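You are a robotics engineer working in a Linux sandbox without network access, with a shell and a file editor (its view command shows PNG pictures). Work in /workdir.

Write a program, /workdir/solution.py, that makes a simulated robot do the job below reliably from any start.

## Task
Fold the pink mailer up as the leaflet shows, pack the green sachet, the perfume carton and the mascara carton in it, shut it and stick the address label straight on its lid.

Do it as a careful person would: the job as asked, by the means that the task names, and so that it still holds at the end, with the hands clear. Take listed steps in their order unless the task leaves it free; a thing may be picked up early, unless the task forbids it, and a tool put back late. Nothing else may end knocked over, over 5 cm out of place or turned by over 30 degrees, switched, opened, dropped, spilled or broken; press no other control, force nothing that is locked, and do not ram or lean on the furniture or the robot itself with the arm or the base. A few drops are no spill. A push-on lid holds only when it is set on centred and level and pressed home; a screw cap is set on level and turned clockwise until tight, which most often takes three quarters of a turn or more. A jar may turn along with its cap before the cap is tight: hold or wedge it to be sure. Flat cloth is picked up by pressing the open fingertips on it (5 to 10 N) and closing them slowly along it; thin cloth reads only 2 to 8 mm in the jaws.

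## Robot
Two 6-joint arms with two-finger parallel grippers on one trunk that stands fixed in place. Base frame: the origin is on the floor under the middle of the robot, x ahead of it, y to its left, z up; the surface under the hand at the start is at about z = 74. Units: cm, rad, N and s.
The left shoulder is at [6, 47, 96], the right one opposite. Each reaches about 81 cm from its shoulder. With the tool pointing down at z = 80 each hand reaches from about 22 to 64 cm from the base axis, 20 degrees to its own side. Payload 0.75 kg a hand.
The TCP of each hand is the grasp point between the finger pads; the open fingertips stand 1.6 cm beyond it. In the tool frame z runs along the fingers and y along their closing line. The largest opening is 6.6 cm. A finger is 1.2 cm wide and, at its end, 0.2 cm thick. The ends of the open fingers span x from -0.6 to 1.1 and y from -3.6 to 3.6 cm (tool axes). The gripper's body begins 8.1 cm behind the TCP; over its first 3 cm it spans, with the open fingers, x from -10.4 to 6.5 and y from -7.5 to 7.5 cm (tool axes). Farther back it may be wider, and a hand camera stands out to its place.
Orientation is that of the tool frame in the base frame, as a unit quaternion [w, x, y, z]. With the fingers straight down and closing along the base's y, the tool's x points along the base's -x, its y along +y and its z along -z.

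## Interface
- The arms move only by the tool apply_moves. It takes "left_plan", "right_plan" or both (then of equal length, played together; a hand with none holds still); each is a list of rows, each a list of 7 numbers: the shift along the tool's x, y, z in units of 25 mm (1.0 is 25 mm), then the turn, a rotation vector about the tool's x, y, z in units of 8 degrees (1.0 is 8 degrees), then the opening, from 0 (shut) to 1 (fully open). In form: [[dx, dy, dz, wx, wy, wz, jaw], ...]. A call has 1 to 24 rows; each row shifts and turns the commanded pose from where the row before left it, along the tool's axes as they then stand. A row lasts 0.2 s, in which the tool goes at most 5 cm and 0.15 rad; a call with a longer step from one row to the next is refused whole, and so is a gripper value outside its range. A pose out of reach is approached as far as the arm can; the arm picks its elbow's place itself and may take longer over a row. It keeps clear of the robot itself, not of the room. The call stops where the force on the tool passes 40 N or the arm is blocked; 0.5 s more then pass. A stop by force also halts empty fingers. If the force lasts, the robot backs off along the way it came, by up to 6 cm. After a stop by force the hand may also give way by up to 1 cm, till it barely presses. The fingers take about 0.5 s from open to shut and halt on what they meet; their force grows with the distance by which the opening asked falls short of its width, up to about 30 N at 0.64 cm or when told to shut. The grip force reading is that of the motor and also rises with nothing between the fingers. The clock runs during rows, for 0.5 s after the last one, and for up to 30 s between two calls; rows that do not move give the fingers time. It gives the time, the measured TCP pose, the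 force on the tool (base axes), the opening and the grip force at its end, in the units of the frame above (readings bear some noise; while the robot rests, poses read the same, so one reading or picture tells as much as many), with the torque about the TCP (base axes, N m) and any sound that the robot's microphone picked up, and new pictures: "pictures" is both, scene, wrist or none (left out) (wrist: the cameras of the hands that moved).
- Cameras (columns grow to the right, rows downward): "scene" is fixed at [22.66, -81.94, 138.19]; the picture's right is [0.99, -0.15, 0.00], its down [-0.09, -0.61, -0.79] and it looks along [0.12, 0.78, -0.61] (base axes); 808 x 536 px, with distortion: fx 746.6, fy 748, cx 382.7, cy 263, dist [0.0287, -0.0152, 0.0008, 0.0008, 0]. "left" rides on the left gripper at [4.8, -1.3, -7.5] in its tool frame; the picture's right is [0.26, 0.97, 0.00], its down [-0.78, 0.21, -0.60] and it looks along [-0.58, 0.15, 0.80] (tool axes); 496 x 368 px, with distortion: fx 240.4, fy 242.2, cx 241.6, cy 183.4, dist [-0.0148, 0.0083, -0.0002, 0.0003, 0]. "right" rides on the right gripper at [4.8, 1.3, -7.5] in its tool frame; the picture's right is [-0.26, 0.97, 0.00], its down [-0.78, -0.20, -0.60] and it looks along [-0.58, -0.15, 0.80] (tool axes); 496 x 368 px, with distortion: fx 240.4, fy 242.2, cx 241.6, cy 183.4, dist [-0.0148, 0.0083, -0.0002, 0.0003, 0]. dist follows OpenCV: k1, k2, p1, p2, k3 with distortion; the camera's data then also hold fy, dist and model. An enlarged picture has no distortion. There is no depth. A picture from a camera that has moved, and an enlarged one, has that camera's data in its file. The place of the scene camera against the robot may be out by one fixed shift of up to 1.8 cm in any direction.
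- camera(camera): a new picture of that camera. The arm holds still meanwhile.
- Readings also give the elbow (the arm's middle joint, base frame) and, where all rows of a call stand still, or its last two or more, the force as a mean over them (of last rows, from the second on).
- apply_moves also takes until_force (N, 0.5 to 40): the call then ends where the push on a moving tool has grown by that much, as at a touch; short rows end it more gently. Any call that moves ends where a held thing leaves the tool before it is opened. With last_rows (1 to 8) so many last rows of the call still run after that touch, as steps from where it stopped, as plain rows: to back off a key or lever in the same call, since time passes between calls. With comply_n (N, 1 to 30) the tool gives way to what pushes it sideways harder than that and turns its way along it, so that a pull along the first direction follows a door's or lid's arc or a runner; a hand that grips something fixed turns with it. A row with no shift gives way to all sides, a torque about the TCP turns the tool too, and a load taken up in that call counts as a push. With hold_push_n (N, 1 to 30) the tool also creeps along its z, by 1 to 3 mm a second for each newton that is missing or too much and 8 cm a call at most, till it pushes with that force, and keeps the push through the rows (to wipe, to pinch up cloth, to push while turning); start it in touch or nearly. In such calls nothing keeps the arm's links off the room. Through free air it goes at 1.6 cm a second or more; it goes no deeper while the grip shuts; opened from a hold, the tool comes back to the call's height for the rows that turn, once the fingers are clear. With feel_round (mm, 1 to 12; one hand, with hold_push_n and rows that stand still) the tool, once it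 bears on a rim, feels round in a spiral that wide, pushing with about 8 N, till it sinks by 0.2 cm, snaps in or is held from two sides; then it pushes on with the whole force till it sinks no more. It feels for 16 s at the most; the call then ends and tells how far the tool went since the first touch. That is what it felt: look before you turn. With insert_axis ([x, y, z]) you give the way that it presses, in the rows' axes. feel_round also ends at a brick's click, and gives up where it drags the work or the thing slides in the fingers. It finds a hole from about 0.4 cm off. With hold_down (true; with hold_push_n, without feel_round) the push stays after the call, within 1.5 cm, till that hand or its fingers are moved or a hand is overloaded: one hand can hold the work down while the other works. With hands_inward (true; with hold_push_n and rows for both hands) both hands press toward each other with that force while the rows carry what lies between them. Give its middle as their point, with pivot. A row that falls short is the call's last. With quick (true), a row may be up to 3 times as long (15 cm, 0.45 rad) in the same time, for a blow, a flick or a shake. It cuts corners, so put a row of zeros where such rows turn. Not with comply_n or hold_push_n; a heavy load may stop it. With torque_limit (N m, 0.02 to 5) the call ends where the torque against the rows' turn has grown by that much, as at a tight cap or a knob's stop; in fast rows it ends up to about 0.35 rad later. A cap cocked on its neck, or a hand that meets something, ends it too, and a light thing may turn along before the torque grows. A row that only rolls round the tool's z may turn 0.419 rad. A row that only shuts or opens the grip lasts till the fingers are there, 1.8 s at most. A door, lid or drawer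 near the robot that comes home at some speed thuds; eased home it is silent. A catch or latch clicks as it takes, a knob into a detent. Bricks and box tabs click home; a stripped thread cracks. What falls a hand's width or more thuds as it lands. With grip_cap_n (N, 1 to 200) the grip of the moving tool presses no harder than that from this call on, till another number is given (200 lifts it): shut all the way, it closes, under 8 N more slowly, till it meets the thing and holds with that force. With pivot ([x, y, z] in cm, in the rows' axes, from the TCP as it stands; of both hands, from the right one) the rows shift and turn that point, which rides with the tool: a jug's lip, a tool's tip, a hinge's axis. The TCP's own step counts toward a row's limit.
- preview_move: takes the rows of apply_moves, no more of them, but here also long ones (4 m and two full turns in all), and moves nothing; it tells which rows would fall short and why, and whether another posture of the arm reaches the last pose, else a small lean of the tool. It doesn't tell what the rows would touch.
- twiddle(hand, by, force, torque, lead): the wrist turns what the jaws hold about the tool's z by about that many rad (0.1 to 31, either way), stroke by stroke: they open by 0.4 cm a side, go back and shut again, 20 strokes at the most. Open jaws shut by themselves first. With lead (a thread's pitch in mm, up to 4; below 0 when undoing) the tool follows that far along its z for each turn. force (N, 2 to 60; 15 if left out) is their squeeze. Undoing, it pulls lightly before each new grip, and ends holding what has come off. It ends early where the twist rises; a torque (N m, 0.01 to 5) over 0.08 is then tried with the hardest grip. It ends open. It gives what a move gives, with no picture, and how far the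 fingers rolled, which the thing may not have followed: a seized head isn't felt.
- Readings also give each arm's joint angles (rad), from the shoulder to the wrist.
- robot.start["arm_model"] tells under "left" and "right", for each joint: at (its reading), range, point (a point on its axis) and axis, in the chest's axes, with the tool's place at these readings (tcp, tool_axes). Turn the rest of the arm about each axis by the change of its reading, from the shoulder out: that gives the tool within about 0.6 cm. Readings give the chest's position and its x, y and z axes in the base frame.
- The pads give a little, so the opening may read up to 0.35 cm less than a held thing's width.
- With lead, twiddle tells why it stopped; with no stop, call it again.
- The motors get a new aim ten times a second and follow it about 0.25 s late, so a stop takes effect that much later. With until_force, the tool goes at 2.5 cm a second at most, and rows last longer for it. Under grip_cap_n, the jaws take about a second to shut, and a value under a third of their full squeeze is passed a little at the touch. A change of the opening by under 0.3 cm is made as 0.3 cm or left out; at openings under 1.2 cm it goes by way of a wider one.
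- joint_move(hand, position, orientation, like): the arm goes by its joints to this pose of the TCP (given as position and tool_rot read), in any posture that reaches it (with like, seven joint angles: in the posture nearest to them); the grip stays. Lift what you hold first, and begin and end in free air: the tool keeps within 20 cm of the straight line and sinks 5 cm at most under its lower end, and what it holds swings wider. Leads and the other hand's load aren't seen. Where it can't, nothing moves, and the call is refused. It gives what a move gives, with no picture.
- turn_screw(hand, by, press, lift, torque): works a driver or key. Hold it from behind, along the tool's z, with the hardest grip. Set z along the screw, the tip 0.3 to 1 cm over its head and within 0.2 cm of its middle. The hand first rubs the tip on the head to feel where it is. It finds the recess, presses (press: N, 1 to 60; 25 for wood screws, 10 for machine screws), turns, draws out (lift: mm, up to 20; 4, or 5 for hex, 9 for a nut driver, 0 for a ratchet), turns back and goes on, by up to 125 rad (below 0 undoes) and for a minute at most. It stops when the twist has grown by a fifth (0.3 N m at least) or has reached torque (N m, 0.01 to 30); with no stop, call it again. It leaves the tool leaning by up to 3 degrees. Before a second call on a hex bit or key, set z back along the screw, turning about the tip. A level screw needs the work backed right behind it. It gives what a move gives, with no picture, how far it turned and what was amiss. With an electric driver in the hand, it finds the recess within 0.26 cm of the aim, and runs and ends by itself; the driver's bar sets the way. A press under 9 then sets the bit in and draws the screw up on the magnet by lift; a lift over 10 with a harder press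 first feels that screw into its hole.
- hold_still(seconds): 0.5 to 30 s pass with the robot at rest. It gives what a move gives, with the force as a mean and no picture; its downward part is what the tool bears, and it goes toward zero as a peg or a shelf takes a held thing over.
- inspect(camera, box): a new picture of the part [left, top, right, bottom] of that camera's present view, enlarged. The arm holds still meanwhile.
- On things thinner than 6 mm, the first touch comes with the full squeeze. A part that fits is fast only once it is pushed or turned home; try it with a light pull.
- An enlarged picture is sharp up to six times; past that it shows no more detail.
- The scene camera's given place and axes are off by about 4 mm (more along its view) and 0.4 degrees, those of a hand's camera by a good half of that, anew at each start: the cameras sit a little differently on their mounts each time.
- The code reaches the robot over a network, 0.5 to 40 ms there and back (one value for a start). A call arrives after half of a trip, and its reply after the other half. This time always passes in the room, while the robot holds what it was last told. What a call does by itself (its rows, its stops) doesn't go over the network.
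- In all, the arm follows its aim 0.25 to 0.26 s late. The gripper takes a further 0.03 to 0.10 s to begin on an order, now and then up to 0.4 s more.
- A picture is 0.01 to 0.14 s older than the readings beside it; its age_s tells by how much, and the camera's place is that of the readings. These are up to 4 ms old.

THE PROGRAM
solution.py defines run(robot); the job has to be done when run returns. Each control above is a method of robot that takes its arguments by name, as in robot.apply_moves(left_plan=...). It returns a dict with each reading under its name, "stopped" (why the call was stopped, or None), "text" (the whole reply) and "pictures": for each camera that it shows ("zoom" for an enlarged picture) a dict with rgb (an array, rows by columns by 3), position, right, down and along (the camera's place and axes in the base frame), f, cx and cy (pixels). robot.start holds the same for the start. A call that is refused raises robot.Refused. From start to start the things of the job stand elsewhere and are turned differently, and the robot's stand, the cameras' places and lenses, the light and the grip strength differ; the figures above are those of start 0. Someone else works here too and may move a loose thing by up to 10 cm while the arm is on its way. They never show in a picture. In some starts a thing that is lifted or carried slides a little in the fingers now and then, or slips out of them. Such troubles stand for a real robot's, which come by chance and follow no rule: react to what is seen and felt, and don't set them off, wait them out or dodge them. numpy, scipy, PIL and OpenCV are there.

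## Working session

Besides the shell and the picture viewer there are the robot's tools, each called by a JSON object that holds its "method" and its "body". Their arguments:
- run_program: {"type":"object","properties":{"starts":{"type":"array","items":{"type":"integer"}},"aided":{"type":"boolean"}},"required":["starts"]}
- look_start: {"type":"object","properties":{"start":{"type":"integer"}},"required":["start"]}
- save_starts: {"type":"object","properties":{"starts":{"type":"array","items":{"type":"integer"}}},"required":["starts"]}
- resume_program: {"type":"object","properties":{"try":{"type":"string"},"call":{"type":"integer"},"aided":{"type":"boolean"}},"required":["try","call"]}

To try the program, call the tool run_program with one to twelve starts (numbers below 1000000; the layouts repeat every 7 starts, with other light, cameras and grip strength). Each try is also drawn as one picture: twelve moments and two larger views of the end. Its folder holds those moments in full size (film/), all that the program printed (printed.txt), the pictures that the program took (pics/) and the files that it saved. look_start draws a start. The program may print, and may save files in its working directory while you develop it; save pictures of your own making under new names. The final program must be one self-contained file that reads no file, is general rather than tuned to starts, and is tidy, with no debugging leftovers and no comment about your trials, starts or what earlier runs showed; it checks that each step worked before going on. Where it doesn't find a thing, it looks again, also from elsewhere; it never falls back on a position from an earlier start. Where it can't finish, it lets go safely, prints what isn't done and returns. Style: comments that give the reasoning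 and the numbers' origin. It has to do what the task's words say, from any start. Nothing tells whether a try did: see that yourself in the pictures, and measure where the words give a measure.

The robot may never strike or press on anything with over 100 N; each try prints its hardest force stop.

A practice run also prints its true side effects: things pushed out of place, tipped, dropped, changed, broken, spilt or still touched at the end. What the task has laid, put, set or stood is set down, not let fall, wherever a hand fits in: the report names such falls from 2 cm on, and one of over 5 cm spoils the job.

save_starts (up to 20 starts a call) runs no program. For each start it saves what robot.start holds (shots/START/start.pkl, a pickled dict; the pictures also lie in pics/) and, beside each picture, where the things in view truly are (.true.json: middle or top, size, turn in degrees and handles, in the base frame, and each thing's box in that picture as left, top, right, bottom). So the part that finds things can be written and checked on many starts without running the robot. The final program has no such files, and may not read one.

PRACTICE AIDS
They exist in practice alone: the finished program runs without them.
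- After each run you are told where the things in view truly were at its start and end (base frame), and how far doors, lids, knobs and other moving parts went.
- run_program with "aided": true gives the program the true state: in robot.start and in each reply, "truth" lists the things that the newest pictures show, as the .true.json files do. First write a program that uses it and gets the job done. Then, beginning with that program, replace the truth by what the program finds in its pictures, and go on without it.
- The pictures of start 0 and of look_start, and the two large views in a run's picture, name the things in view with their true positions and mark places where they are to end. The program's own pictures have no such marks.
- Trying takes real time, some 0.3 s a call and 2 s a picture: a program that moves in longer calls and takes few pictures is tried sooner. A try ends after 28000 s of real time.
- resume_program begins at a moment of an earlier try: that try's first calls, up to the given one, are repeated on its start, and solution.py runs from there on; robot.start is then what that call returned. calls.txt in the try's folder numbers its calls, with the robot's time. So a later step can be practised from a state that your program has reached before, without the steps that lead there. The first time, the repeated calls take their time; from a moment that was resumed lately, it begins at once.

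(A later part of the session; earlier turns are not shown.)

```bash
cd /workdir/dev; cat p6_fold.py
```

```text
BENCH = vec(38.5, 1.0, 0.0)     # x, y, yaw at which both arms reach every panel and clear the stand
OTHER = {"left": "right", "right": "left"}
ramp = np.interp


def both(rig, *place, **options):
    return {hand: [rig.at(hand, *place, **options)] for hand in HANDS}


def press(rig, hand, place, lean, force, jaw=0, above=3.0):
    """Waypoints that bring a hand down on the card, to hold it to the table."""
    return [rig.at(hand, (*place, above), lean, jaw), rig.at(hand, (*place, 0.7), lean, jaw, step=2),
            rig.at(hand, (*place, 0.3), lean, jaw, push=(0, 0, -force), step=1)]


def rise(rig, hand, height):
    way = rig.way[hand]
    return [way._replace(tip=way.tip + UP * z, push=np.zeros(3), step=step) for z, step in ((1, 1), (height, 3))]


def swing(hinge, radius, angle, behind=0.0):
    """Distance out and height of a point on a panel raised by angle, or behind its outer face."""
    c, s = np.cos(rad(angle)), np.sin(rad(angle))
    return hinge + radius * c + behind * s, HALF + radius * s - behind * c


def square_up(rig):
    lean, place = (90, 25, 90), (3, 13)
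    start = rig.belief.x[:3].copy()
    rig.plan({hand: press(rig, hand, place, (90 + SIDE[hand] * deg(start[2]), 25, 90), 14) for hand in HANDS})
    steps = int(max(norm((BENCH - start)[:2]), 13 * abs(start[2] - BENCH[2])) / 1.5) + 1
    for t in np.arange(1, steps + 1) / steps:
        x, y, yaw = start + (BENCH - start) * t
        for hand in HANDS:
            way = rig.way[hand]
            tip = rig.at(hand, (*place, 0.3), lean, 0, frame=(vec(x, y, TABLE), rz(yaw))).tip
            drag = 6 * (tip - way.tip) / norm(tip - way.tip)
            rig.queue(hand, [way._replace(tip=tip, push=drag - 14 * UP, step=2)])
    rig.pause(2)
    rig.plan({hand: rise(rig, hand, 5) for hand in HANDS})
    rig.expect_pose(BENCH)
    rig.look()


def hold(rig, hand, place, lean, force=15):
    """Press the card to the table with the shut fingertips, once the hand hovers over the place."""
    rig.plan({hand: press(rig, hand, place, lean, 10)[1:]})
    rig.pause(1)
    rig.play()
    rig.touch(hand, 2 * HALF)
    brace(rig, hand, np.zeros(3), force)


def brace(rig, hand, against, force=15):
    """The holder pushes back by most of what the other hand pushes; the table's friction takes the rest."""
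    rig.queue(hand, [rig.way[hand]._replace(push=-0.75 * against * vec(1, 1, 0) - force * UP)])


def blend(start, goal, t):
    return {**start, **{name: start[name] + (angle - start[name]) * t for name, angle in goal.items()}}


def slope(R, away):
    """The angle by which a panel with these axes has risen from the table, 0 to 360 degrees."""
    return (deg(np.arctan2(R[2] @ away, away @ R @ away)) + 45) % 360 - 45


Edge = namedtuple("Edge", "panel u v lean finger force")
FRONT_EDGE = Edge("front", -11.9, 3, tool(0, 5, -90), -1, 13)
WING_EDGE = Edge("wing", 17.6, 13.55, ry(-rad(10)) @ tool(90, 25, 90), 1, 13)
SIDE_EDGE = Edge("inner", 0, 22.33, tool(90, 20, 90), 1, 12)


def over_edge(rig, hand, edge, clear=1.0, above=4.0):
    p = locate(rig.folds(hand), *edge[:3])[0]
    return rig.at(hand, p + clear * AWAY[panel_index("left", edge.panel)] + above * UP, edge.lean, 1, edge.finger)


def pry(rig, hand, edge, goal):
    """One open finger's pad pushes level against a panel's edge and carries it up by friction."""
    folds, away = rig.folds(hand), AWAY[panel_index("left", edge.panel)]
    start, R = locate(folds, *edge[:3])
    first, last = slope(R, away), slope(locate(blend(folds, goal, 1), *edge[:3])[1], away)
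    bite, force = np.clip(start[2] - HALF, 0, 1.7), edge.force * ramp(first, (2, 5), (1, 0.85))
    pad = edge.lean[:, 2] @ away / edge.lean[2, 2]

    def at(angle, clear, push, step):
        p = locate(blend(folds, goal, (angle - first) / (last - first)), *edge[:3])[0]
        depth = ramp(angle, (35, 70), (bite, 1.7))
        p += away * (clear - depth * min(pad, np.tan(rad(90 - max(angle, 1))))) - UP * (depth + HALF)
        return rig.at(hand, (*p[:2], max(p[2], 0.05)), edge.lean, 1, edge.finger, push, step)

    down = -3 * UP * (bite < 1.5)
    rig.plan({hand: [over_edge(rig, hand, edge, 0.9, 0.4 - bite)._replace(step=2), at(first, 0.6, down, 1)]})
    angle = first
    while True:
        inward = force * ramp(angle, (0, 3, 6, 20, 30, 45, 90), (0.85, 0.85, 1, 1, 0.85, 0.65, 0.4)) * ramp(angle - first, (0, 30), (ramp(first, (5, 30), (1, 0.2)), 1))
        rig.queue(hand, [at(angle, 0, -inward * away + (down if angle == first else UP * ramp(angle, (10, 20), (1, -1))), 0.4 if angle < 30 else 0.9)])
        brace(rig, OTHER[hand], rig.way[hand].push)
        rig.pause(int(angle == first))
        if angle == last:
            break
        angle = min(last, angle + np.clip(0.35 * angle, 2.5, 12))
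    rig.expect(hand, **goal)
    rig.play(chunk=8)


def sprung(folds):
    """Where creases come to rest after being folded this far."""
    return {name: max(0, 0.55 * (angle - 11)) for name, angle in folds.items()}


def let_go(rig, hand, edge, goal):
    """Ease the panel back to where it will rest, and lift the finger clear."""
    brace(rig, OTHER[hand], np.zeros(3))
    rig.expect(hand, **sprung(goal))
    away = AWAY[panel_index("left", edge.panel)]
    p = locate({**rig.folds(hand), **sprung(goal)}, *edge[:3])[0] + away
    rig.plan({hand: [rig.at(hand, p + z * UP, edge.lean, 1, edge.finger, step=1.5) for z in (0, 3)]})


def lift_edge(rig, hand, edge, goal, spot, lean, enough):
    """Pry until the edge rests at least this high. A finger that slips off leaves a slight set, which
    gives the next try a deeper bite."""
    holder = OTHER[hand]
    for _ in range(4):
        rig.plan({hand: [over_edge(rig, hand, edge)], holder: [rig.at(holder, (*spot, 3), lean, 0)]})
        rig.look()
        if locate(rig.folds(hand), *edge[:3])[0][2] - HALF >= enough:
            return
        hold(rig, holder, spot, lean)
        pry(rig, hand, edge, goal)
        let_go(rig, hand, edge, goal)
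        rig.plan({holder: rise(rig, holder, 2)})
        rig.look()
    raise Blocked(f"the {edge.panel} panel would not lift")


def crease_front(rig):
    lean = (95, 44, 90)
    rig.plan({"left": [rig.at("left", (-6, 6, 10), FRONT_EDGE.lean, 1)], "right": [rig.at("right", (4.5, 9, 6), lean, 0)]})
    lift_edge(rig, "left", FRONT_EDGE, {"front": 33}, (4.5, -0.5), lean, 0.3)


def crease_wing(rig):
    lean = (80, 40, 90)
    rig.plan({"left": rise(rig, "left", 4) + [rig.at("left", (4, 14, 10), (70, 20, 40), 1)], "right": [rig.at("right", (8, 5, 6), lean, 0)]})
    lift_edge(rig, "left", WING_EDGE, {"wing": 45}, (17, 3), lean, 0.3)


def raise_back(rig):
    hand, holder, low, spot, radius = "left", "right", (10, 41, -90), (0.0, -3), 10.8
    u = 5.66 + radius

    def lean(angle):
        bend, skew = ramp(angle, (0, 40, 95), (34, 26, 0)), ramp(angle, (0, 40, 95), (-3, 10, 26))
        return ry(-rad(angle)) @ rx(rad(bend)) @ rz(-rad(skew)) @ tool(90, 90, 270)

    def at(angle, jaw=1, push=None, step=1.8, v=8.2):
        out, z = swing(5.66, radius, angle, HALF)
        if push is None:
            push = (-3 * np.sin(rad(angle)), -2, 3 * np.cos(rad(angle)))
        return rig.at(hand, (out, v, z), lean(angle), jaw, -1, push=push, step=step)

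    rig.plan({hand: [rig.at(hand, (u, 15, 12), (90, 40, 130), 1), rig.at(hand, (u, 16, 9), lean(0), 1, -1),
                     rig.at(hand, (u, 14.5, 0.6), lean(0), 1, -1, step=2)],
              holder: [rig.at(holder, (6, 3, 6), (80, 30, 90), 0), rig.at(holder, (0, 3, 8), (10, 25, -90), 0), rig.at(holder, (*spot, 3), low, 0)]})
    hold(rig, holder, spot, low, 13)
    rig.plan({hand: [rig.at(hand, (u, v, 0.05), lean(0), 1, -1, push=(0, -inward, -2), step=0.9) for v, inward in ((13.5, 0), (8.4, 3))]})
    rig.pause(1)
    rig.play()
    for angles in ((6, 15, 25, 40), (60, 78, 93, 104)):
        rig.plan({hand: [at(a) for a in angles]})
        rig.expect(hand, back=angles[-1])
        rig.play()
        rig.need("back", angles[-1] - 22)
    rig.plan({hand: [at(104, jaw, v=5.8) for jaw in (1, 0.75, 0.5, 0.25, 0)]})
    rig.pause(2)

    def held(angle, force, step=1.8):
        return at(angle, 0, (0, -0.2 * force, -force), step, 5.8)

    rig.plan({hand: [held(106, 9)]})
    rig.play()
    rig.plan({holder: rise(rig, holder, 1)})
    rig.pause(1)
    rig.play()
    rig.plan({holder: [rig.at(holder, (-4.5, -1, 2.5), (10, 40, -90), 0), rig.at(holder, (-4.5, 20, 5), (10, 38, -90), 0)]})
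    rig.play()
    for angle, force in ((125, 9), (141, 10)):
        rig.plan({hand: [held(angle, force, 1)]})
        rig.expect(hand, back=angle)
        rig.play()
    rig.call("hold_still", seconds=6)
    rig.plan({hand: [held(angle, force) for angle, force in ((125, 9), (110, 8), (95, 6), (85, 3))]})
    rig.expect(hand, back=84, wing=10)
    rig.play()
    out, z = swing(5.66, radius, 84)
    rig.plan({hand: [rig.at(hand, (out, 5.8, z), lean(84), 0.7)]})
    rig.pause(2)
    rig.plan({hand: [rig.at(hand, (out, 15, z + 5), lean(84), 0.7)]})
    rig.look()


def raise_front(rig):
    hand, holder, spot, lean = "left", "right", (2, 7.6), (85, 43, 90)
    edge = FRONT_EDGE._replace(v=-2.3)
    rig.plan({hand: [rig.at(hand, (-2, 22, 16), (60, 25, 90), 1), rig.at(hand, (-7, 12, 12), edge.lean, 1)],
              holder: [rig.at(holder, (-4, 18, 10), (60, 15, 60), 0), rig.at(holder, (-1, 16, 9), lean, 0)]})
    rig.plan({hand: [over_edge(rig, hand, edge)], holder: [rig.at(holder, (*spot, 3), lean, 0)]})
    rig.look()
    hold(rig, holder, spot, lean)
    pry(rig, hand, edge, {"front": 85})
    rig.need("front", 60)

    def go(angle, force):
        p, R = locate({"front": angle}, "front", -10.2, edge.v, HALF)
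        rig.queue(hand, [rig.at(hand, p, (0, ramp(angle, (90, 130), (5, 15)), -90), ramp(angle, (100, 140), (1, 0.3)), -1, force * R[:, 2], 1.2)])
        brace(rig, holder, rig.way[hand].push)
        rig.pause(0)

    for angle in (100, 115, 130, 140, 148):
        go(angle, 7)
    rig.expect(hand, front=146)
    rig.play()
    rig.call("hold_still", seconds=6)
    for angle, force in ((130, 4), (110, 2), (90, 0), (70, 0)):
        go(angle, force)
    rig.expect(hand, front=82)
    rig.plan({hand: rise(rig, hand, 5), holder: [rig.at(holder, (0, 9, 3), lean, 0)]})
    rig.look()


FLOOR_SPOT, FLOOR_LEAN = (-1, 2.6), (88, 19, 270)


def take_places(rig, hand, way):
    """The other hand goes to hover over the floor, by way of a place beside the box and clear of the lid."""
    holder = OTHER[hand]
    for h, goal in ((hand, way), (holder, rig.at(holder, (*FLOOR_SPOT, 9), FLOOR_LEAN, 0))):
        if norm(logr(rig.way[h].R.T @ goal.R)) > 0.8:
            aside = rig.at(h, (-6, 14, 12), FLOOR_LEAN, 0).tip
            rig.queue(h, [rig.way[h]._replace(tip=aside, push=np.zeros(3), step=4), goal._replace(tip=aside)])
    rig.pause(0)
    rig.plan({hand: [way], holder: [rig.at(holder, (*FLOOR_SPOT, 9), FLOOR_LEAN, 0)]})


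def fold_ear(rig, hand, ear):
    end, jaws, azimuths = (1, (0.6, 0.35, 0.5), (98, 86, 71)) if ear == "back ear" else (-1, (0.6, 0, 0), (82, 82, 92))
    folds = rig.folds(hand)

    def at(angle, beyond=0.0, clear=0.0, force=0.0, step=1.5):
        radius = ramp(angle, (100, 150), (4.3, 3.2)) + beyond
        p, R = locate({**folds, ear: angle}, ear, end * 6.8, 8.98 + radius, 0.2 + clear)
        lean = ramp(angle, (20, 100, 150), azimuths) + end * max(0, -angle), 53, ramp(angle, (80, 120), (0, 15 * (end > 0)))
        return rig.at(hand, (*p[:2], max(p[2], 1.3)), lean, ramp(angle, (50, 100, 150), jaws), end, force * R[:, 2], step)

    start = folds[ear]
    rig.plan({hand: [way._replace(tip=way.tip + z * UP) for way, z in
                     ((at(start, 2.5, 1.3, step=4), 2.7), (at(start, clear=1.3), 1.5), (at(start, clear=1.3), 0))]})
    rig.play()
    rig.plan({hand: [at(a, force=2) for a in np.linspace(start, 152, 9)]})
    rig.expect(hand, **{ear: 152})
    rig.play(chunk=3)
    rig.call("hold_still", seconds=4)
    rig.plan({hand: [at(a) for a in (130, 100)] + [rig.at(hand, (0, 16, 5), (90, 52, 0), rig.way[hand].jaw, step=3)]})
    rig.expect(hand, **{ear: 85})
    rig.play()


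def fold_ears(rig, hand):
    holder = OTHER[hand]
    rig.plan({h: rise(rig, h, 5) for h in HANDS})
    take_places(rig, hand, rig.at(hand, (0, 16, 6), (90, 52, 0), 0.8))
    rig.plan({holder: [rig.at(holder, (*FLOOR_SPOT, 3), FLOOR_LEAN, 0)]})
    rig.look()
    hold(rig, holder, FLOOR_SPOT, FLOOR_LEAN)
    for ear in ("back ear", "front ear"):
        fold_ear(rig, hand, ear)
        rig.need(hand + " " + ear, 60)
    rig.plan({holder: rise(rig, holder, 3)})
    rig.look()


def straighten(rig, hand):
    holder, lean = OTHER[hand], (90, 19, 270)
    rig.plan({h: rise(rig, h, 5) for h in HANDS})
    take_places(rig, hand, rig.at(hand, (-9, 9, 10), lean, 0))
    rig.plan({holder: [rig.at(holder, (*FLOOR_SPOT, 3), FLOOR_LEAN, 0)]})
    hold(rig, holder, FLOOR_SPOT, FLOOR_LEAN)

    def front(angle, step):
        return rig.at(hand, locate({"front": angle}, "front", -10.3, 7, 0.8)[0], lean, 0, step=step)

    def back(angle, v, step):
        return rig.at(hand, locate({"back": angle, "lid": 0, "wing": 0}, "wing", 18, v, 0.8)[0], lean, 0, step=step)

    rig.plan({hand: [front(60, 3), front(95, 1)]})
    rig.play("both")
    rig.call("hold_still", seconds=3)
    rig.plan({hand: [front(70, 0.7), rig.at(hand, (-8, 12, 10), lean, 0), rig.at(hand, (-2, 17, 12), lean, 0), back(52, 16.5, 4), back(52, 12, 3), back(93, 12, 1.5)]})
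    rig.play("both")
    rig.call("hold_still", seconds=3)
    rig.plan({hand: [back(72, 12, 0.7), back(68, 17, 3)]})
    rig.look()


def crease_side(rig, hand):
    rig.plan({h: rise(rig, h, 5) for h in HANDS})
    take_places(rig, hand, over_edge(rig, hand, SIDE_EDGE, above=7))
    lift_edge(rig, hand, SIDE_EDGE, {"inner": 75}, FLOOR_SPOT, FLOOR_LEAN, 3.0)


def lift_side(rig, hand):
    holder = OTHER[hand]

    def at(outer, inner, jaw, clear=0.0, beyond=0.0, step=1.5):
        p, R = locate({"outer": outer, "top": 0, "inner": inner}, "inner", 0, 20.2 + beyond, clear)
        return rig.at(hand, p, (90, 90 - outer - inner, 90), jaw, step=step)

    rig.plan({hand: [at(0, 70, 1, 1.2, 5, 3)]})
    hold(rig, holder, FLOOR_SPOT, FLOOR_LEAN)
    rig.plan({hand: [at(0, 70, 1, 1.2, -0.3), at(0, 70, 0.6, 0.5), at(0, 70, 0.3), at(0, 70, 0)]})
    rig.pause(2)
    rig.play()
    rig.plan({hand: [at(outer, inner, 0) for outer, inner in ((10, 68), (22, 60), (35, 50), (55, 35))]})
    rig.expect(hand, outer=55, inner=35)
    rig.play()
    rig.plan({hand: [at(36, 46, 0), at(36, 46, 0.8, step=0.5)]})
    rig.pause(2)
    rig.plan({hand: [at(36, 46, 0.8, 0, 5, 3)]})
    rig.expect(hand, outer=23, inner=43)
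    rig.play()


def roll_side(rig, hand):
    holder = OTHER[hand]
    rig.look()
    folds = rig.folds(hand)

    def at(outer, inner, clear=0.0, force=0.0, step=1.2):
        shape = {"outer": outer, "top": ramp(inner, (0, 145, 178), (0, 10, 70)), "inner": inner}
        shape["inner"] -= shape["top"]
        p, R = locate(shape, "inner", 0, ramp(inner, (100, 130), (20.0, 21.2)), HALF + clear)
        tilt = ramp(inner, (90, 125, 150, 175), (25, 15, 5, 0))
        behind = locate(shape, "outer", 0, 15.64, HALF)[0][1] + ramp(outer, (80, 92), (2, 0.5))
        jaw = np.clip((behind - p[1]) / np.cos(rad(tilt)) / (2 * HALF_OPEN), 0, 1) if outer > 35 else 0
        rig.expect(hand, **shape)
        return rig.at(hand, p, (88, tilt, ramp(p[1], (9, 19), (-90, -50))), jaw, 1, force * R[:, 2], step)

    outside = at(folds["outer"], folds["inner"], 1.5, step=2)
    rig.plan({hand: [rig.way[hand]._replace(jaw=0), outside._replace(tip=outside.tip + 6 * UP, step=4), outside]})
    for outer, inner in [(folds["outer"], folds["inner"]), (30, 68), (42, 85), (55, 88), (70, 88), (82, 88), (92, 90), (92, 105), (92, 120)]:
        rig.queue(hand, [at(outer, inner, force=3)])
        brace(rig, holder, rig.way[hand].push)
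        rig.pause(0)
        if inner > 100: rig.play()
    rig.plan({holder: rise(rig, holder, 8) + [rig.at(holder, (-3, 14, 11), FLOOR_LEAN, 0)]})
    rig.play("both")
    for inner in (135, 150, 165, 178):
        rig.plan({hand: [at(90, inner, force=2, step=0.8)]})
        rig.play()
    rig.plan({hand: [rig.at(hand, (0, 8.97, 2), (90, 0, 270), 0)]})
    rig.pause(3)
    rig.play("both")
    rig.plan({hand: [rig.at(hand, (0, 8.97, 2), (90, 0, 270), 0.6)]})
    rig.pause(2)
    rig.plan({hand: rise(rig, hand, 8)})
    rig.look()
```

```bash
cd /workdir/dev; cat p3_view.py p4_belief.py
```

```text
PINK = 0.17         # log(R B / G^2) is about 0.33 on the card and 0 or less on table, block and goods


class View:
    """One picture with its camera, and the colour maps that the fitting reads."""

    def __init__(self, picture, hand=None, q=None):
        self.hand, self.q, self.spread = hand, q, SHOT_SPREAD * (1 if hand else 0.2)
        self.rgb = picture["rgb"]
        self.eye = np.array(picture["position"], float)
        self.axes = Rotation.from_matrix(np.array([picture[k] for k in ("right", "down", "along")]).T).as_matrix()
        self.given = self.eye, self.axes
        self.focal = vec(picture["f"], picture.get("fy", picture["f"]))
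        self.centre = vec(picture["cx"], picture["cy"])
        self.dist = np.array(picture.get("dist", np.zeros(5)), float)
        smooth = cv2.GaussianBlur(self.rgb.astype(np.float32), (0, 0), 0.7)
        log = np.log(smooth + 8)
        self.colour = np.dstack([log[..., 0] - 2 * log[..., 1] + log[..., 2], log.mean(2)])
        self.pink = cv2.GaussianBlur(self.colour[..., 0], (0, 0), 0.8) > PINK
        # The robot is black. Opening keeps the card's own dark cut edges, which are thin, out of its mask.
        dark = (smooth.max(2) < 62) | ((smooth.max(2) < 85) & ~self.pink)
        self.robot = cv2.morphologyEx(dark.astype(np.uint8), cv2.MORPH_OPEN, np.ones((7, 7), np.uint8))
        self.pink &= self.robot == 0
        self.evidence = ((2.0 * self.pink - 1) * (self.robot == 0)).astype(np.float32)
        self.maps = np.dstack([self.colour, self.pink, self.robot]).astype(np.float32)

    def project(self, points):
        """Pixels and depths of base-frame points."""
        c = (points - self.eye) @ self.axes
        x = c[..., :2] / np.maximum(c[..., 2:], 0.2)
        r2 = np.minimum((x * x).sum(-1, keepdims=True), 2.0)
        k1, k2, p1, p2 = self.dist[:4]
        x = x * (1 + k1 * r2 + k2 * r2 * r2 + 2 * np.clip(x, -2, 2) @ vec(p2, p1)[:, None]) + vec(p2, p1) * r2
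        return x * self.focal + self.centre, c[..., 2]

    def rays(self, pixels):
        K = np.array([[self.focal[0], 0, self.centre[0]], [0, self.focal[1], self.centre[1]], [0, 0, 1]])
        x = cv2.undistortPoints(np.asarray(pixels, float).reshape(-1, 1, 2), K, self.dist).reshape(-1, 2)
        return np.c_[x, np.ones(len(x))] @ self.axes.T

    def on_level(self, pixels, z):
        d = self.rays(pixels)
        return self.eye + d * ((z - self.eye[2]) / d[:, 2])[:, None]

    def sample(self, pixels, maps=None):
        p = pixels.astype(np.float32)
        return cv2.remap(self.maps if maps is None else maps, p[..., 0], p[..., 1], cv2.INTER_LINEAR, borderMode=cv2.BORDER_REPLICATE)

    def inside(self, pixels, margin=3):
        h, w = self.rgb.shape[:2]
        return (pixels > margin).all(-1) & (pixels < vec(w - 1 - margin, h - 1 - margin)).all(-1)


def rims_seen(view, state, R, t, panels=None):
    """The rim points of the faces turned to the camera: number, place, pixel, picture normal, and how
    many pixels a centimetre's shift along each base axis moves them along that normal."""
    bent = np.abs(np.r_[9, state[6:]]) > 0.45       # a crease that is nearly flat shows no edge
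    keep = bent[RIM_CREASE]
    k = np.nonzero(keep if panels is None else keep & panels[RIM_PANEL])[0]
    i = RIM_PANEL[k]
    normal = R[i, :, 2]
    P = np.einsum("nij,nj->ni", R[i], RIM_POINT[k]) + t[i]
    facing = ((view.eye - P) * normal).sum(1)
    P += normal * (np.sign(facing) * HALF)[:, None]
    pixel, depth = view.project(P)
    ok = (depth > 2) & view.inside(pixel) & (np.abs(facing) > 0.1 * norm(view.eye - P, axis=1))
    ok[ok] = ~hidden(R, t, view.eye, P[ok], i[ok])
    k, i, normal, P, pixel, depth = (x[ok] for x in (k, i, normal, P, pixel, depth))
    out = np.einsum("nij,nj->ni", R[i], RIM_OUT[k])
    plane = np.cross(np.cross(normal, out), P - view.eye)
    plane *= np.sign((plane * out).sum(1))[:, None]
    n = (plane @ view.axes)[:, :2]
    size = norm(n, axis=1)[:, None]
    return k, P, pixel, n / size, plane / size * (view.focal[0] / depth)[:, None]


def find_edges(view, pixel, n, reach):
    """For each rim point the offset along n of the likeliest edge with pink on its inner side (nan: none)."""
    span = int(min(reach.max(), 40)) + 6
    steps = np.arange(-span, span + 1.0)
    line = pixel[:, None] + steps[:, None] * n[:, None]
    across = n[:, None, ::-1] * vec(1, -1)
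    seen = sum(view.sample(line + a * across) for a in (-1.5, 0, 1.5)) / 3
    change = seen[:, 2:, :2] - seen[:, :-2, :2]
    strength = np.hypot(np.minimum(change[..., 0], 0) * 1.3, change[..., 1])
    a, b, c = strength[:, 1:-3], strength[:, 2:-2], strength[:, 3:-1]
    steps = steps[3:-3]
    good = (b > a) & (b >= c) & (b > 0.045) & (seen[:, :-6, 2] > 0.6) & (seen[:, 6:, 3] < 0.3)
    good &= (np.abs(steps) < reach[:, None]) & view.inside(line[:, 3:-3])
    merit = np.where(good, np.minimum(b, 0.15) * np.exp(-1.5 * (steps / reach[:, None]) ** 2), 0)
    rows, best = np.arange(len(pixel)), merit.argmax(1)
    a, b, c = a[rows, best], b[rows, best], c[rows, best]
    offset = steps[best] + 0.5 * (a - c) / np.minimum(a - 2 * b + c, -1e-6)
    return np.where(merit[rows, best] > 0, offset, np.nan), seen[:, span, 3] > 0.3


# What is estimated: the mailer's state, the scene camera's offset, and for each arm six joint
# offsets, its mount on the stand and its camera's mount on the gripper.
BOX, SCENE = slice(0, 22), slice(22, 28)
ARM = {"left": slice(28, 46), "right": slice(46, 64)}
SIZE = 64
ARM_SPREAD = np.r_[rad([1.0, 0.4, 0.4, 3, 3, 3]), 0.7, 0.4, 0.3, rad([0.35, 0.35, 0.1]), [0.2] * 3, rad([0.15] * 3)]
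SCENE_SPREAD = np.r_[[1.2] * 3, rad([0.4] * 3)]
SHOT_SPREAD = np.r_[[0.06] * 3, rad([0.12] * 3)]    # noise of the readings that place one picture
# Outline of the left hand's open fingertips as its camera sees them (the right hand's is its mirror image).
FINGER_OUTLINE = np.array([[[1.38, 4.27, -0.97], [0.83, 3.22, 1.65], [-0.19, 3.22, 1.65], [-0.78, 3.24, -0.97]],
                           [[-1.06, -3.58, -0.97], [-0.2, -3.35, 1.65], [0.86, -3.36, 1.65], [1.38, -4.47, -0.97]]])


def true_chain(hand, q, x):
    """chain() with the arm's estimated errors."""
    e = x[ARM[hand]]
    p, R, points, axes = chain(hand, q + e[:6])
    B, S = rotv(e[9:12]), SHOULDER[hand]
    return S + e[6:9] + B @ (p - S), B @ R, S + e[6:9] + (points - S) @ B.T, axes @ B.T


def aim(view, x, jitter=np.zeros(6)):
    """Put the view's camera where the estimate x has it; gives how its shift and turn depend on x."""
    J = np.zeros((6, SIZE))
    if view.hand is None:
        eye, axes = view.given[0] + x[SCENE][:3], rotv(x[SCENE][3:]) @ view.given[1]
        J[:, SCENE] = np.eye(6)
    else:
        p0, R0 = chain(view.hand, view.q)[:2]
        p, R, points, spin = true_chain(view.hand, view.q, x)
        mount = x[ARM[view.hand]][12:]
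        eye = p + R @ ((view.given[0] - p0) @ R0 + mount[:3])
        axes = R @ rotv(mount[3:]) @ R0.T @ view.given[1]
        I, O = np.eye(3), np.zeros((3, 3))
        J[:, ARM[view.hand]] = np.block([[np.cross(spin, eye - points).T, I, np.cross(I, eye - points[0]).T, R, O],
                                         [spin.T, O, I, O, R]])
    view.eye, view.axes = eye + jitter[:3], rotv(jitter[3:]) @ axes
    return J


def solve_robustly(J, r, sigma, tolerance, info, pull):
    """A least-squares step that heeds the prior (info, pull) and discounts residuals beyond the tolerance."""
    step = np.zeros(len(pull))
    for _ in range(4):
        w = 1 / (sigma ** 2 * (1 + ((r - J @ step) / tolerance) ** 2) ** 2)
        H = J.T @ (J * w[:, None]) + info
        step = np.linalg.solve(H, J.T @ (w * r) + info @ pull)
    return step, H


class Belief:
    """Mean and covariance of all that is estimated, updated from the card's edges in the pictures."""

    def __init__(self):
        self.x = np.zeros(SIZE)
        flat = np.r_[10, 10, 1, 0.01, 1e-4, 1e-4, [1e-3] * 16]
        self.cov = np.diag(np.r_[flat, SCENE_SPREAD, ARM_SPREAD, ARM_SPREAD] ** 2)

    def measure(self, row, surprise, sigma):
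        """Kalman update from one number whose dependence on the estimate is row."""
        gain = self.cov @ row / (row @ self.cov @ row + sigma ** 2)
        self.x, self.cov = self.x + gain * surprise, self.cov - np.outer(gain, row @ self.cov)

    def sight_fingers(self, view):
        """The open fingertips show how the camera sits on the gripper."""
        a, b = FINGER_OUTLINE[:, :-1].reshape(-1, 1, 3), FINGER_OUTLINE[:, 1:].reshape(-1, 1, 3)
        mirror = vec(1, SIDE[view.hand], 1)
        points = (a + (b - a) * np.linspace(0.2, 0.8, 6)[:, None]).reshape(-1, 3) * mirror
        along = np.repeat((b - a)[:, 0], 6, 0) * mirror
        grey = cv2.GaussianBlur(view.rgb.astype(np.float32).mean(2), (0, 0), 1.0)
        info, x = np.linalg.inv(self.cov), self.x.copy()
        mount = slice(ARM[view.hand].stop - 6, ARM[view.hand].stop)
        for reach in (16, 10, 5, 3):
            aim(view, x)
            p, R = true_chain(view.hand, view.q, x)[:2]
            P = p + points @ R.T
            pixel, depth = view.project(P)
            plane = np.cross(P - view.eye, along @ R.T) * SIDE[view.hand]
            n = (plane @ view.axes)[:, :2]
            size = norm(n, axis=1)[:, None]
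            g = plane / size * (view.focal[0] / depth)[:, None]
            steps = np.arange(-reach, reach + 0.1, 0.25)
            seen = view.sample(pixel[:, None] + steps[:, None] * (n / size)[:, None], grey)
            rise = seen[:, 8:] - seen[:, :-8]
            ok = rise.max(1) > 12
            J = np.zeros((ok.sum(), SIZE))
            J[:, mount] = -np.c_[g @ R, np.cross(P - view.eye, g) @ R][ok]
            step, H = solve_robustly(J, steps[4:-4][rise.argmax(1)][ok], 2.0, reach, info, self.x - x)
            x += step
        self.x, self.cov = x, np.linalg.inv(H)

    def fit(self, views, guess=None, jitters=None, reaches=(0.8, 0.6, 0.4, 0.3, 0.2, 0.2)):
        """Gauss-Newton on the rims from the guess on; reaches (cm) is how far each round looks for an edge."""
        total = SIZE + 6 * len(views)
        info = np.diag(np.r_[np.zeros(SIZE), np.concatenate([v.spread for v in views]) ** -2.0])
        info[:SIZE, :SIZE] = np.linalg.inv(self.cov)
        prior = np.r_[self.x, np.zeros(total - SIZE)]
        x = prior.copy()
        if guess is not None:
            x[:SIZE] = guess
        if jitters is not None:
            x[SIZE:] = np.ravel(jitters)
        for reach in reaches:
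            R, t = placed(x[BOX])
            spin, pivot = np.einsum("nij,nj->ni", R, AXIS)[1:], (np.einsum("nij,nj->ni", R, HINGE) + t)[1:]
            rows = []
            for number, view in enumerate(views):
                own = slice(SIZE + 6 * number, SIZE + 6 * number + 6)
                camera = aim(view, x[:SIZE], x[own])
                k, P, pixel, n, g = rims_seen(view, x[BOX], R, t)
                if len(k) == 0:
                    continue
                scale = view.focal[0] / norm(P - view.eye, axis=1)
                span = np.clip(reach * scale, 2.5, 30)
                offset = find_edges(view, pixel, n, span)[0]
                ok = ~np.isnan(offset)
                k, P, g, scale, span, offset = (a[ok] for a in (k, P, g, scale, span, offset))
                J = np.zeros((len(k), total))
                J[:, own] = -np.c_[g, np.cross(P - view.eye, g)]
                J[:, :SIZE] = J[:, own] @ camera
                turn = np.cross(P - t[0], g)
                J[:, :6] = np.c_[g[:, :2], turn[:, 2], g[:, 2], turn[:, :2]]
                J[:, 6:22] = (np.cross(P, g) @ spin.T - g @ np.cross(spin, pivot).T) * CARRIES[1:, RIM_PANEL[k]].T
                # Neighbouring points share their errors, so each counts as several times less sure than it is.
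                rows.append((J, offset, np.hypot(1.2, 0.08 * scale) * np.where(RIM_CREASE[k] > 0, 2, 1), 0.6 * span))
            if not rows:
                return self.x, self.cov
            step, H = solve_robustly(*(np.concatenate(column) for column in zip(*rows)), info, prior - x)
            x += step
        return x[:SIZE], np.linalg.inv(H)[:SIZE, :SIZE]

    def swivel(self, view, x, limit=9):
        """The turn of a camera that best lays the model's outline on the pink region."""
        aim(view, x)
        P, _, n = rims_seen(view, x[BOX], *placed(x[BOX]))[1:4]
        evidence = cv2.GaussianBlur(view.evidence, (0, 0), 3)
        start, best = view.axes, (0, np.zeros(3))
        if len(P) > 10:
            for turn in rad(list(product(np.arange(-limit, limit + 1), np.arange(-limit, limit + 1), (-6, -3, 0, 3, 6)))):
                view.axes = start @ rotv(turn)
                pixel = view.project(P)[0]
                inner, outer = view.sample(np.array([pixel - 4 * n, pixel + 4 * n]), evidence)
                best = max(best, ((inner - outer)[view.inside(pixel)].sum(), start @ turn), key=lambda b: b[0])
        return np.r_[0, 0, 0, best[1]]

    def locate_flat(self, views):
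        """Place and yaw of the flat blank: its shape is slid over the pink seen on the table's plane."""
        cell = 0.5
        xs, ys = np.arange(-10, 90, cell), np.arange(-55, 55, cell)
        grid = np.dstack([*np.meshgrid(xs, ys), np.full((len(ys), len(xs)), TABLE + 2 * HALF)])
        evidence = 0
        for view in views:
            aim(view, self.x)
            pixel, depth = view.project(grid)
            evidence = evidence + view.sample(pixel, view.evidence) * (view.inside(pixel) & (depth > 2))
        best = (-np.inf,)
        for yaw in rad(np.arange(-180, 180, 3)):
            shape = np.zeros((129, 129), np.float32)
            for outline in OUTLINE:
                cv2.fillPoly(shape, [np.round(((outline @ rz(yaw).T)[:, :2] / cell + 64) * 16).astype(np.int32)], 1, shift=4)
            _, score, _, (i, j) = cv2.minMaxLoc(cv2.filter2D(evidence.astype(np.float32), -1, shape, borderType=cv2.BORDER_CONSTANT))
            best = max(best, (score, xs[i], ys[j], yaw))
        return best[0] * cell ** 2, vec(*best[1:])
```

```bash
cd /workdir/dev; cat s1.py s3.py chk.sh mk.sh sim.py clr.py t10.py d_truth.py mont.py; diff p6_fold.py p6_topfirst.bak
```

```text
def run(robot):
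    b=Dev(robot)
    b.steps(('cal',b.start),('square',lambda:square(b)),('front1',lambda:crease_front(b)),
      ('wing',lambda:crease_wing(b)),('back',lambda:raise_back(b)),('front',lambda:raise_front(b)),
      ('earsL',lambda:fold_ears(b,'left')),('earsR',lambda:fold_ears(b,'right')),
      ('straight',lambda:straighten(b,'right')),('pryR',lambda:crease_side(b,'right')),('liftR',lambda:lift_side(b,'right')),('sideR',lambda:roll_side(b,'right')),
      ('pryL',lambda:crease_side(b,'left')),('liftL',lambda:lift_side(b,'left')),('sideL',lambda:roll_side(b,'left')))
def run(robot):
    b=Dev(robot)
    b.steps(('pryR',lambda:crease_side(b,'right')),('liftR',lambda:lift_side(b,'right')),('sideR',lambda:roll_side(b,'right')))
#!/bin/bash
cd /workdir/dev; python sim.py $1 ${2:-37,-1.5,5} 2>&1 | sed -E 's/ \[[lr] fin-[A-Za-z]{1,3} (0\.[0-9]|-0\.[0-4])@[0-9]+\]//g' | grep -v 'rows [0-9]*$' | cut -c1-300
#!/bin/bash
# dev build: parts + aided harness + script
cd /workdir/dev; cat p1_motion.py p2_model.py p3_view.py p4_belief.py p5_rig.py p6_fold.py d_truth.py d_dev.py > ../solution.py
echo "OFFLINE=False; VAR=int(os.getcwd().split('start')[-1])" >> ../solution.py; cat "$@" >> ../solution.py
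"""offline check: python dev/sim.py script.py [layout] ; prints reach, singularity and clearances of every play()"""
import sys,json,glob
for f in ('p1_motion','p2_model','p3_view','p4_belief','p5_rig','p6_fold','d_truth','d_dev'): exec(compile(open(f'/workdir/dev/{f}.py').read(),f,'exec'))
def boxes(jaw):
    B={'rail':((-3.6,-7.5,-10.3),(2.5,7.5,-7.5)),'cube':((2.5,-2.4,-9.2),(6.2,2.4,-6.8)),'brkt':((-11.5,-2.5,-14),(-6.5,2.5,-9.5)),'arm':((-6.5,-1.5,-15),(-3,1.5,-12)),'motor':((-3.3,-3.3,-22),(3.3,3.3,-10))}
    for s in(1,-1):
        for z0,z1,hx,y in((-1.5,-.3,1.15,1.25),(-2.8,-1.5,1.5,1.75),(-4,-2.8,1.9,2.15),(-7.5,-4,2.5,2.5)):
            a,b=sorted((s*(3.3*jaw+.2),s*(3.3*jaw+y))); B[f'fin{s}{z0}']=((.2-hx,a,z0),(.2+hx,b,z1))
    return B
def cloud(lo,hi,d=1.0): return np.array(list(product(*[np.linspace(a,b,max(2,int((b-a)/d)+1)) for a,b in zip(lo,hi)])))
def sdf(P,lo,hi):
    q=np.abs(P-(vec(*lo)+hi)/2)-(vec(*hi)-lo)/2; return (norm(np.maximum(q,0),axis=1)+np.minimum(q.max(1),0)).min()
GRID=[]
for o,(n,off) in zip(OUTLINE,SIDES):
    g=cloud(o.min(0),o.max(0),.6); g=g[(g@n.T>=off-.02).all(1)]; GRID.append(np.r_[np.unique(g,axis=0),o])
OBS={'stand':cloud((10,-50,80),(17.5,50,83.3),2),'block':cloud((26,-40,76.4),(54,-26.5,76.4),2),'cartons':cloud((29,-39,78.1),(44,-28,78.1),1.5),'sachet':cloud((45,-37,76),(51,-29,82.4),1.5),'feeder':cloud((31,32,74),(54,46,81.5),2),'leaflet':cloud((66,-20,74),(66,20,74),2)}
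class Fake:
    class Refused(Exception): pass
    def __init__(s): s.start=pickle.load(open('/workdir/shots/2/start.pkl','rb'))
class Sim(Dev):
    def __init__(s,robot):
        super().__init__(robot); s.track={h:[] for h in HANDS}; s.t=0; s.true[:3]=[float(a) for a in (sys.argv[2].split(',') if len(sys.argv)>2 else (36,2,0))]; s.true[2]=rad(s.true[2]); s.sync()
    def start(s):
        s.plan({h:[s.at(h,(4,12,14),(90,60,170),1,frame=(s.frame()[0],np.eye(3)))] for h in HANDS}); s.play()
    def mark(s,n): print('==',n,'t %.0f'%s.t)
    def add_row(s,h,tip,R,jaw,push):
        super().add_row(h,tip,R,jaw,push); s.track[h]+=[(tip,R,jaw,s.q[h],s.command[h])]*(len(s.rows[h])-len(s.track[h]))
    def pause(s,n):
        super().pause(n)
        for h in HANDS: w=s.way[h]; s.track[h]+=[(w.tip,w.R,w.jaw,s.q[h],s.command[h])]*(len(s.rows[h])-len(s.track[h]))
    def call(s,*a,**k): return {'stopped':None,'text':''}
    def play(s,*a,**k):
        s.pause(0)
        n=len(s.rows['left']); s.t+=n*.2+.5*np.ceil(n/24); R,t=placed(s.true); before=getattr(s,'shape',s.true.copy()); s.shape=s.true.copy()
        out={}
        def note(key,d,i):
            if d<out.get(key,(9,))[0]: out[key]=(d,i)
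        for i in sorted(set(list(range(0,n,2))+[n-1])) if n else []:
            for h in HANDS:
                tip,A,jaw,q,C=s.track[h][i]; p=tip-A@TIP; Bx=boxes(jaw); loc=lambda P:(P-p)@A
                note(h[0]+' q5',abs(q[4])*3,i); note(h[0]+' reach',60-norm(p-HAND*A[:,2]-SHOULDER[h])-1,i); note(h[0]+' q46',(3.03-max(abs(q[3]),abs(q[5])))*6,i)
                if i: note(h[0]+' qdot',3-10*abs(q-s.track[h][i-1][3]).max()+1,i)
                o=HANDS[h=='left']; t2,A2,j2,_,C2=s.track[o][i]; other=np.concatenate([cloud(*b,2) for b in boxes(j2).values()])@A2.T+t2-A2@TIP
                oc=((other-t2+A2@TIP)@A2@C2[1].T+C2[0]-C[0])@C[1]
                for nm,(lo,hi) in Bx.items():
                    nm=nm[:3] if nm[:3]=='fin' else nm
                    note(f'{h[0]} {nm}-table',(cloud(lo,hi,99)@A.T+p)[:,2].min()-74+(.6 if nm=='fin' else 0),i)
                    if h=='left': note(f'l {nm}-other',sdf(loc(other),lo,hi),i); note(f'l {nm}-cmd',sdf(oc,lo,hi)-.5,i)
                    for on,P in OBS.items(): note(f'{h[0]} {nm}-{on}',sdf(loc(P),lo,hi),i)
                    if i==n-1 or s.whole:
                        for j in range(17):
                            if abs(R[j,2,2])<.999 or t[j,2]>75: note(f'{h[0]} {nm}-{SHORT[NAMES[j]]}',sdf(loc(GRID[j]@R[j].T+t[j]),lo,hi)-.15,i)
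        fr=sys._getframe(1); fr=fr.f_back if fr.f_code.co_name=='look' else fr
        if any(d<0.8 for d,i in out.values()): print(f'{fr.f_code.co_name}:{fr.f_lineno} rows {n}',' '.join(f'[{k} {d:.1f}@{i}]' for k,(d,i) in out.items() if d<0.8))
        s.rows={h:[] for h in HANDS}; s.track={h:[] for h in HANDS}
    whole=True
    def touch(s,*a): pass
    def expect_pose(s,p): s.true[:3]=p
    def expect(s,hand,**k):
        for n,a in k.items(): s.true[5+panel_index(hand,n.replace('_',' '))]=rad(a)
Dev=Sim; OFFLINE=True; VAR=int(os.environ.get("V",2))
exec(compile(open(sys.argv[1]).read(),'script','exec')); run(Fake())
"""clearance of one left-hand pose in the box frame (box at BENCH)"""
import sys
src=open('/workdir/dev/sim.py').read().split('class Fake')[0]; exec(src)
np.set_printoptions(precision=1, suppress=True, linewidth=170)
def state(**f):
    st=np.zeros(22); st[:3]=BENCH
    for n,a in f.items():
        n=n.replace('_',' ')
        for nm in ([n] if n in INDEX else ['left '+n,'right '+n]): st[5+INDEX[nm]]=rad(a)
    return st
def cloud_of(st):
    R,t=placed(st); return {SHORT[NAMES[j]]:GRID[j]@R[j].T+t[j] for j in range(17)}
def clear(C,place,lean,jaw,finger=0,skip=()):
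    A=tool(*lean) if isinstance(lean,tuple) else lean
    tip=vec(BENCH[0]+place[0],BENCH[1]+place[1],74+place[2])-A[:,1]*finger*3.3*jaw; p=tip-A@TIP; out={}
    for nm,(lo,hi) in boxes(jaw).items():
        nm=nm[:3] if nm[:3]=='fin' else nm
        d=(cloud(lo,hi,99)@A.T+p)[:,2].min()-74+(.6 if nm=='fin' else 0); out[nm+'-table']=min(d,out.get(nm+'-table',9))
        for k,P in C.items():
            if nm+'-'+k in skip: continue
            out[nm+'-'+k]=min(sdf((P-p)@A,lo,hi)-.15,out.get(nm+'-'+k,9))
    q=joints('left',p,A)
    if q is None: out['reach']=-9
    else: out['q5']=abs(q[4])*3; out['q46']=(3.03-max(abs(q[3]),abs(q[5])))*6; out['reach']=59-norm(p-HAND*A[:,2]-SHOULDER['left'])
    return sorted((round(float(d),1),k) for k,d in out.items())
exec(open('/workdir/dev/clr.py').read())
for ear,end in (('back ear',1),('front ear',-1)):
 for ang,r in ((156,3.2),(130,3.7),(90,4.3),(45,4.3),(-10,4.3)):
  f=dict(front=83,back=82,wing=12,left_front_ear=85); f['left_'+ear.replace(' ','_')]=ang; C=cloud_of(state(**f)); C={k:C[k] for k in('Lw','Lfe','F','B','Lid','Lbe','Lo','Li')}
  p,R=locate({'back':82,'front':83,ear:ang},ear,end*6.8,8.98+r,.2); res=[]
  for az,tilt,roll,jaw in product((50,60,70,80,90,100,110),(36,44,52),(-15,0,15),(0,0.3,.6)):
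    c=clear(C,(*p[:2],1.3),(az,tilt,roll),jaw,end,skip=('fin-L'+ear[0]+'e','fin-Lo','fin-Li','fin-'+ear[0].upper())); res.append((c[0][0],az,tilt,roll,jaw,c[:2]))
  print(ear,ang,p); [print('  ',x) for x in sorted(res)[::-1][:4]]

import pickle,glob,os,time
np.set_printoptions(precision=2, suppress=True, linewidth=170)
TN={'front wall':'front','back wall':'back','lid':'lid','tuck flap':'flap'}
for h in HANDS: TN.update({h+' outer wall':h+' outer',h+' wall top':h+' top',h+' inner wall':h+' inner',h+' front ear':h+' front ear',h+' back ear':h+' back ear',h+' lid wing':h+' wing'})
def truth_state(T,st=None):
    st=np.zeros(22) if st is None else st.copy()
    D={t['name']:t for t in T}
    for n,t in D.items():
        if n[12:] in TN: st[5+INDEX[TN[n[12:]]]]=rad(t['now'])
        elif 'now' in t: print('unknown',n)
    if 'pink mailer' in D:
        m=D['pink mailer']; st[:4]=*m['centre'][:2],rad(m['yaw']+90),0
        A=[np.zeros(2)];B=[m['centre'][:2]]
        R,t=placed(np.r_[0,0,0,0,0,0,st[6:]])
        for n,x in D.items():
            if n[12:] in TN:
                i=INDEX[TN[n[12:]]]
                if 'ear' in n or 'wing' in n: continue
                A.append((R[i]@HINGE[i]+t[i])[:2]);B.append(x['pivot'][:2])
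        if len(A)>4 and m['tilt']<1:
            A=np.array(A)@[1,1j];B=np.array(B)@[1,1j]
            y=np.angle(((B-B.mean())*np.conj(A-A.mean())).sum()); c=B.mean()-np.exp(1j*y)*A.mean(); st[:3]=c.real,c.imag,y
    return st
import sys,cv2,numpy as np,glob
# usage: mont.py cols width files...
cols=int(sys.argv[1]); W=int(sys.argv[2]); ims=[]
for f in sys.argv[3:]:
    i=cv2.imread(f); h=int(i.shape[0]*W/i.shape[1]); i=cv2.resize(i,(W,h),interpolation=cv2.INTER_AREA)
    cv2.putText(i,f.split('/')[-1][:-4],(3,12),0,0.4,(0,255,255),1); ims.append(i)
rows=[]
for k in range(0,len(ims),cols):
    r=ims[k:k+cols]; H=max(i.shape[0] for i in r)
    r=[np.pad(i,((0,H-i.shape[0]),(0,0),(0,0))) for i in r]; r+= [np.zeros((H,W,3),np.uint8)]*(cols-len(r)); rows.append(np.hstack(r))
cv2.imwrite('/workdir/dev/m.png',np.vstack(rows))
73c73
< SIDE_EDGE = Edge("inner", 0, 22.33, tool(90, 20, 90), 1, 12)
---
> SIDE_EDGE = Edge("inner", 0, 22.33, tool(90, 20, 90), 1, 6)
313,335c313
<     lift_edge(rig, hand, SIDE_EDGE, {"inner": 75}, FLOOR_SPOT, FLOOR_LEAN, 3.0)
< 
< 
< def lift_side(rig, hand):
<     holder = OTHER[hand]
< 
<     def at(outer, inner, jaw, clear=0.0, beyond=0.0, step=1.5):
<         p, R = locate({"outer": outer, "top": 0, "inner": inner}, "inner", 0, 20.2 + beyond, clear)
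<         return rig.at(hand, p, (90, 90 - outer - inner, 90), jaw, step=step)
< 
<     rig.plan({hand: [at(0, 70, 1, 1.2, 5, 3)]})
<     hold(rig, holder, FLOOR_SPOT, FLOOR_LEAN)
<     rig.plan({hand: [at(0, 70, 1, 1.2, -0.3), at(0, 70, 0.6, 0.5), at(0, 70, 0.3), at(0, 70, 0)]})
<     rig.pause(2)
<     rig.play()
<     rig.plan({hand: [at(outer, inner, 0) for outer, inner in ((10, 68), (22, 60), (35, 50), (55, 35))]})
<     rig.expect(hand, outer=55, inner=35)
<     rig.play()
<     rig.plan({hand: [at(36, 46, 0), at(36, 46, 0.8, step=0.5)]})
<     rig.pause(2)
<     rig.plan({hand: [at(36, 46, 0.8, 0, 5, 3)]})
<     rig.expect(hand, outer=23, inner=43)
<     rig.play()
---
>     lift_edge(rig, hand, SIDE_EDGE, {"outer": 80}, FLOOR_SPOT, FLOOR_LEAN, 6.0)
340d317
<     rig.look()
343,349c320,329
<     def at(outer, inner, clear=0.0, force=0.0, step=1.2):
<         shape = {"outer": outer, "top": ramp(inner, (0, 145, 178), (0, 10, 70)), "inner": inner}
<         shape["inner"] -= shape["top"]
<         p, R = locate(shape, "inner", 0, ramp(inner, (100, 130), (20.0, 21.2)), HALF + clear)
<         tilt = ramp(inner, (90, 125, 150, 175), (25, 15, 5, 0))
<         behind = locate(shape, "outer", 0, 15.64, HALF)[0][1] + ramp(outer, (80, 92), (2, 0.5))
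<         jaw = np.clip((behind - p[1]) / np.cos(rad(tilt)) / (2 * HALF_OPEN), 0, 1) if outer > 35 else 0
---
>     def at(outer, over, clear=0.0, force=0.0, step=1.2):
>         top = ramp(over, (0, 16, 105, 125, 180), (0, 9, 95, 100, 90))
>         shape = {"outer": outer, "top": top, "inner": over - top}
>         p, R = locate(shape, "inner", 0, 19.6, HALF)
>         edge = locate(shape, "inner", 0, 22.33, HALF)[0]
>         if edge[1] > p[1]:
>             p = edge - 2.7 * UP
>         tilt = ramp(over, (90, 125, 150, 175), (25, 15, 5, 0))
>         behind = locate(shape, "outer", 0, 15.64, HALF)[0][1] + 0.5
>         jaw = np.clip((behind - p[1]) / np.cos(rad(tilt)) / (2 * HALF_OPEN), 0, 1) if over > 30 else 0
351c331
<         return rig.at(hand, p, (88, tilt, ramp(p[1], (9, 19), (-90, -50))), jaw, 1, force * R[:, 2], step)
---
>         return rig.at(hand, p + (0, clear, 0), (88, tilt, ramp(p[1], (9, 19), (-90, -50))), jaw, 1, force * R[:, 2], step)
353,356c333,337
<     outside = at(folds["outer"], folds["inner"], 1.5, step=2)
<     rig.plan({hand: [rig.way[hand]._replace(jaw=0), outside._replace(tip=outside.tip + 6 * UP, step=4), outside]})
<     for outer, inner in [(folds["outer"], folds["inner"]), (30, 68), (42, 85), (55, 88), (70, 88), (82, 88), (92, 90), (92, 105), (92, 120)]:
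<         rig.queue(hand, [at(outer, inner, force=3)])
---
>     outside = at(folds["outer"], folds["top"] + folds["inner"], 1.5, step=2)
>     rig.plan({hand: [rig.way[hand]._replace(jaw=0), outside._replace(tip=outside.tip + 5 * UP, step=4), outside]})
>     hold(rig, holder, FLOOR_SPOT, FLOOR_LEAN)
>     for outer, over, force in [(a, 5, 2) for a in np.linspace(folds["outer"], 88, 5)] + [(91, 20, 6), (91, 40, 6), (91, 60, 5), (91, 80, 5), (91, 100, 5), (91, 120, 6)]:
>         rig.queue(hand, [at(outer, over, force=force)])
359c340
<         if inner > 100: rig.play()
---
>         if outer > 60: rig.play()
362,363c343,344
<     for inner in (135, 150, 165, 178):
<         rig.plan({hand: [at(90, inner, force=2, step=0.8)]})
---
>     for over in (135, 150, 165, 178):
>         rig.plan({hand: [at(90, over, force=3, step=0.8)]})
```

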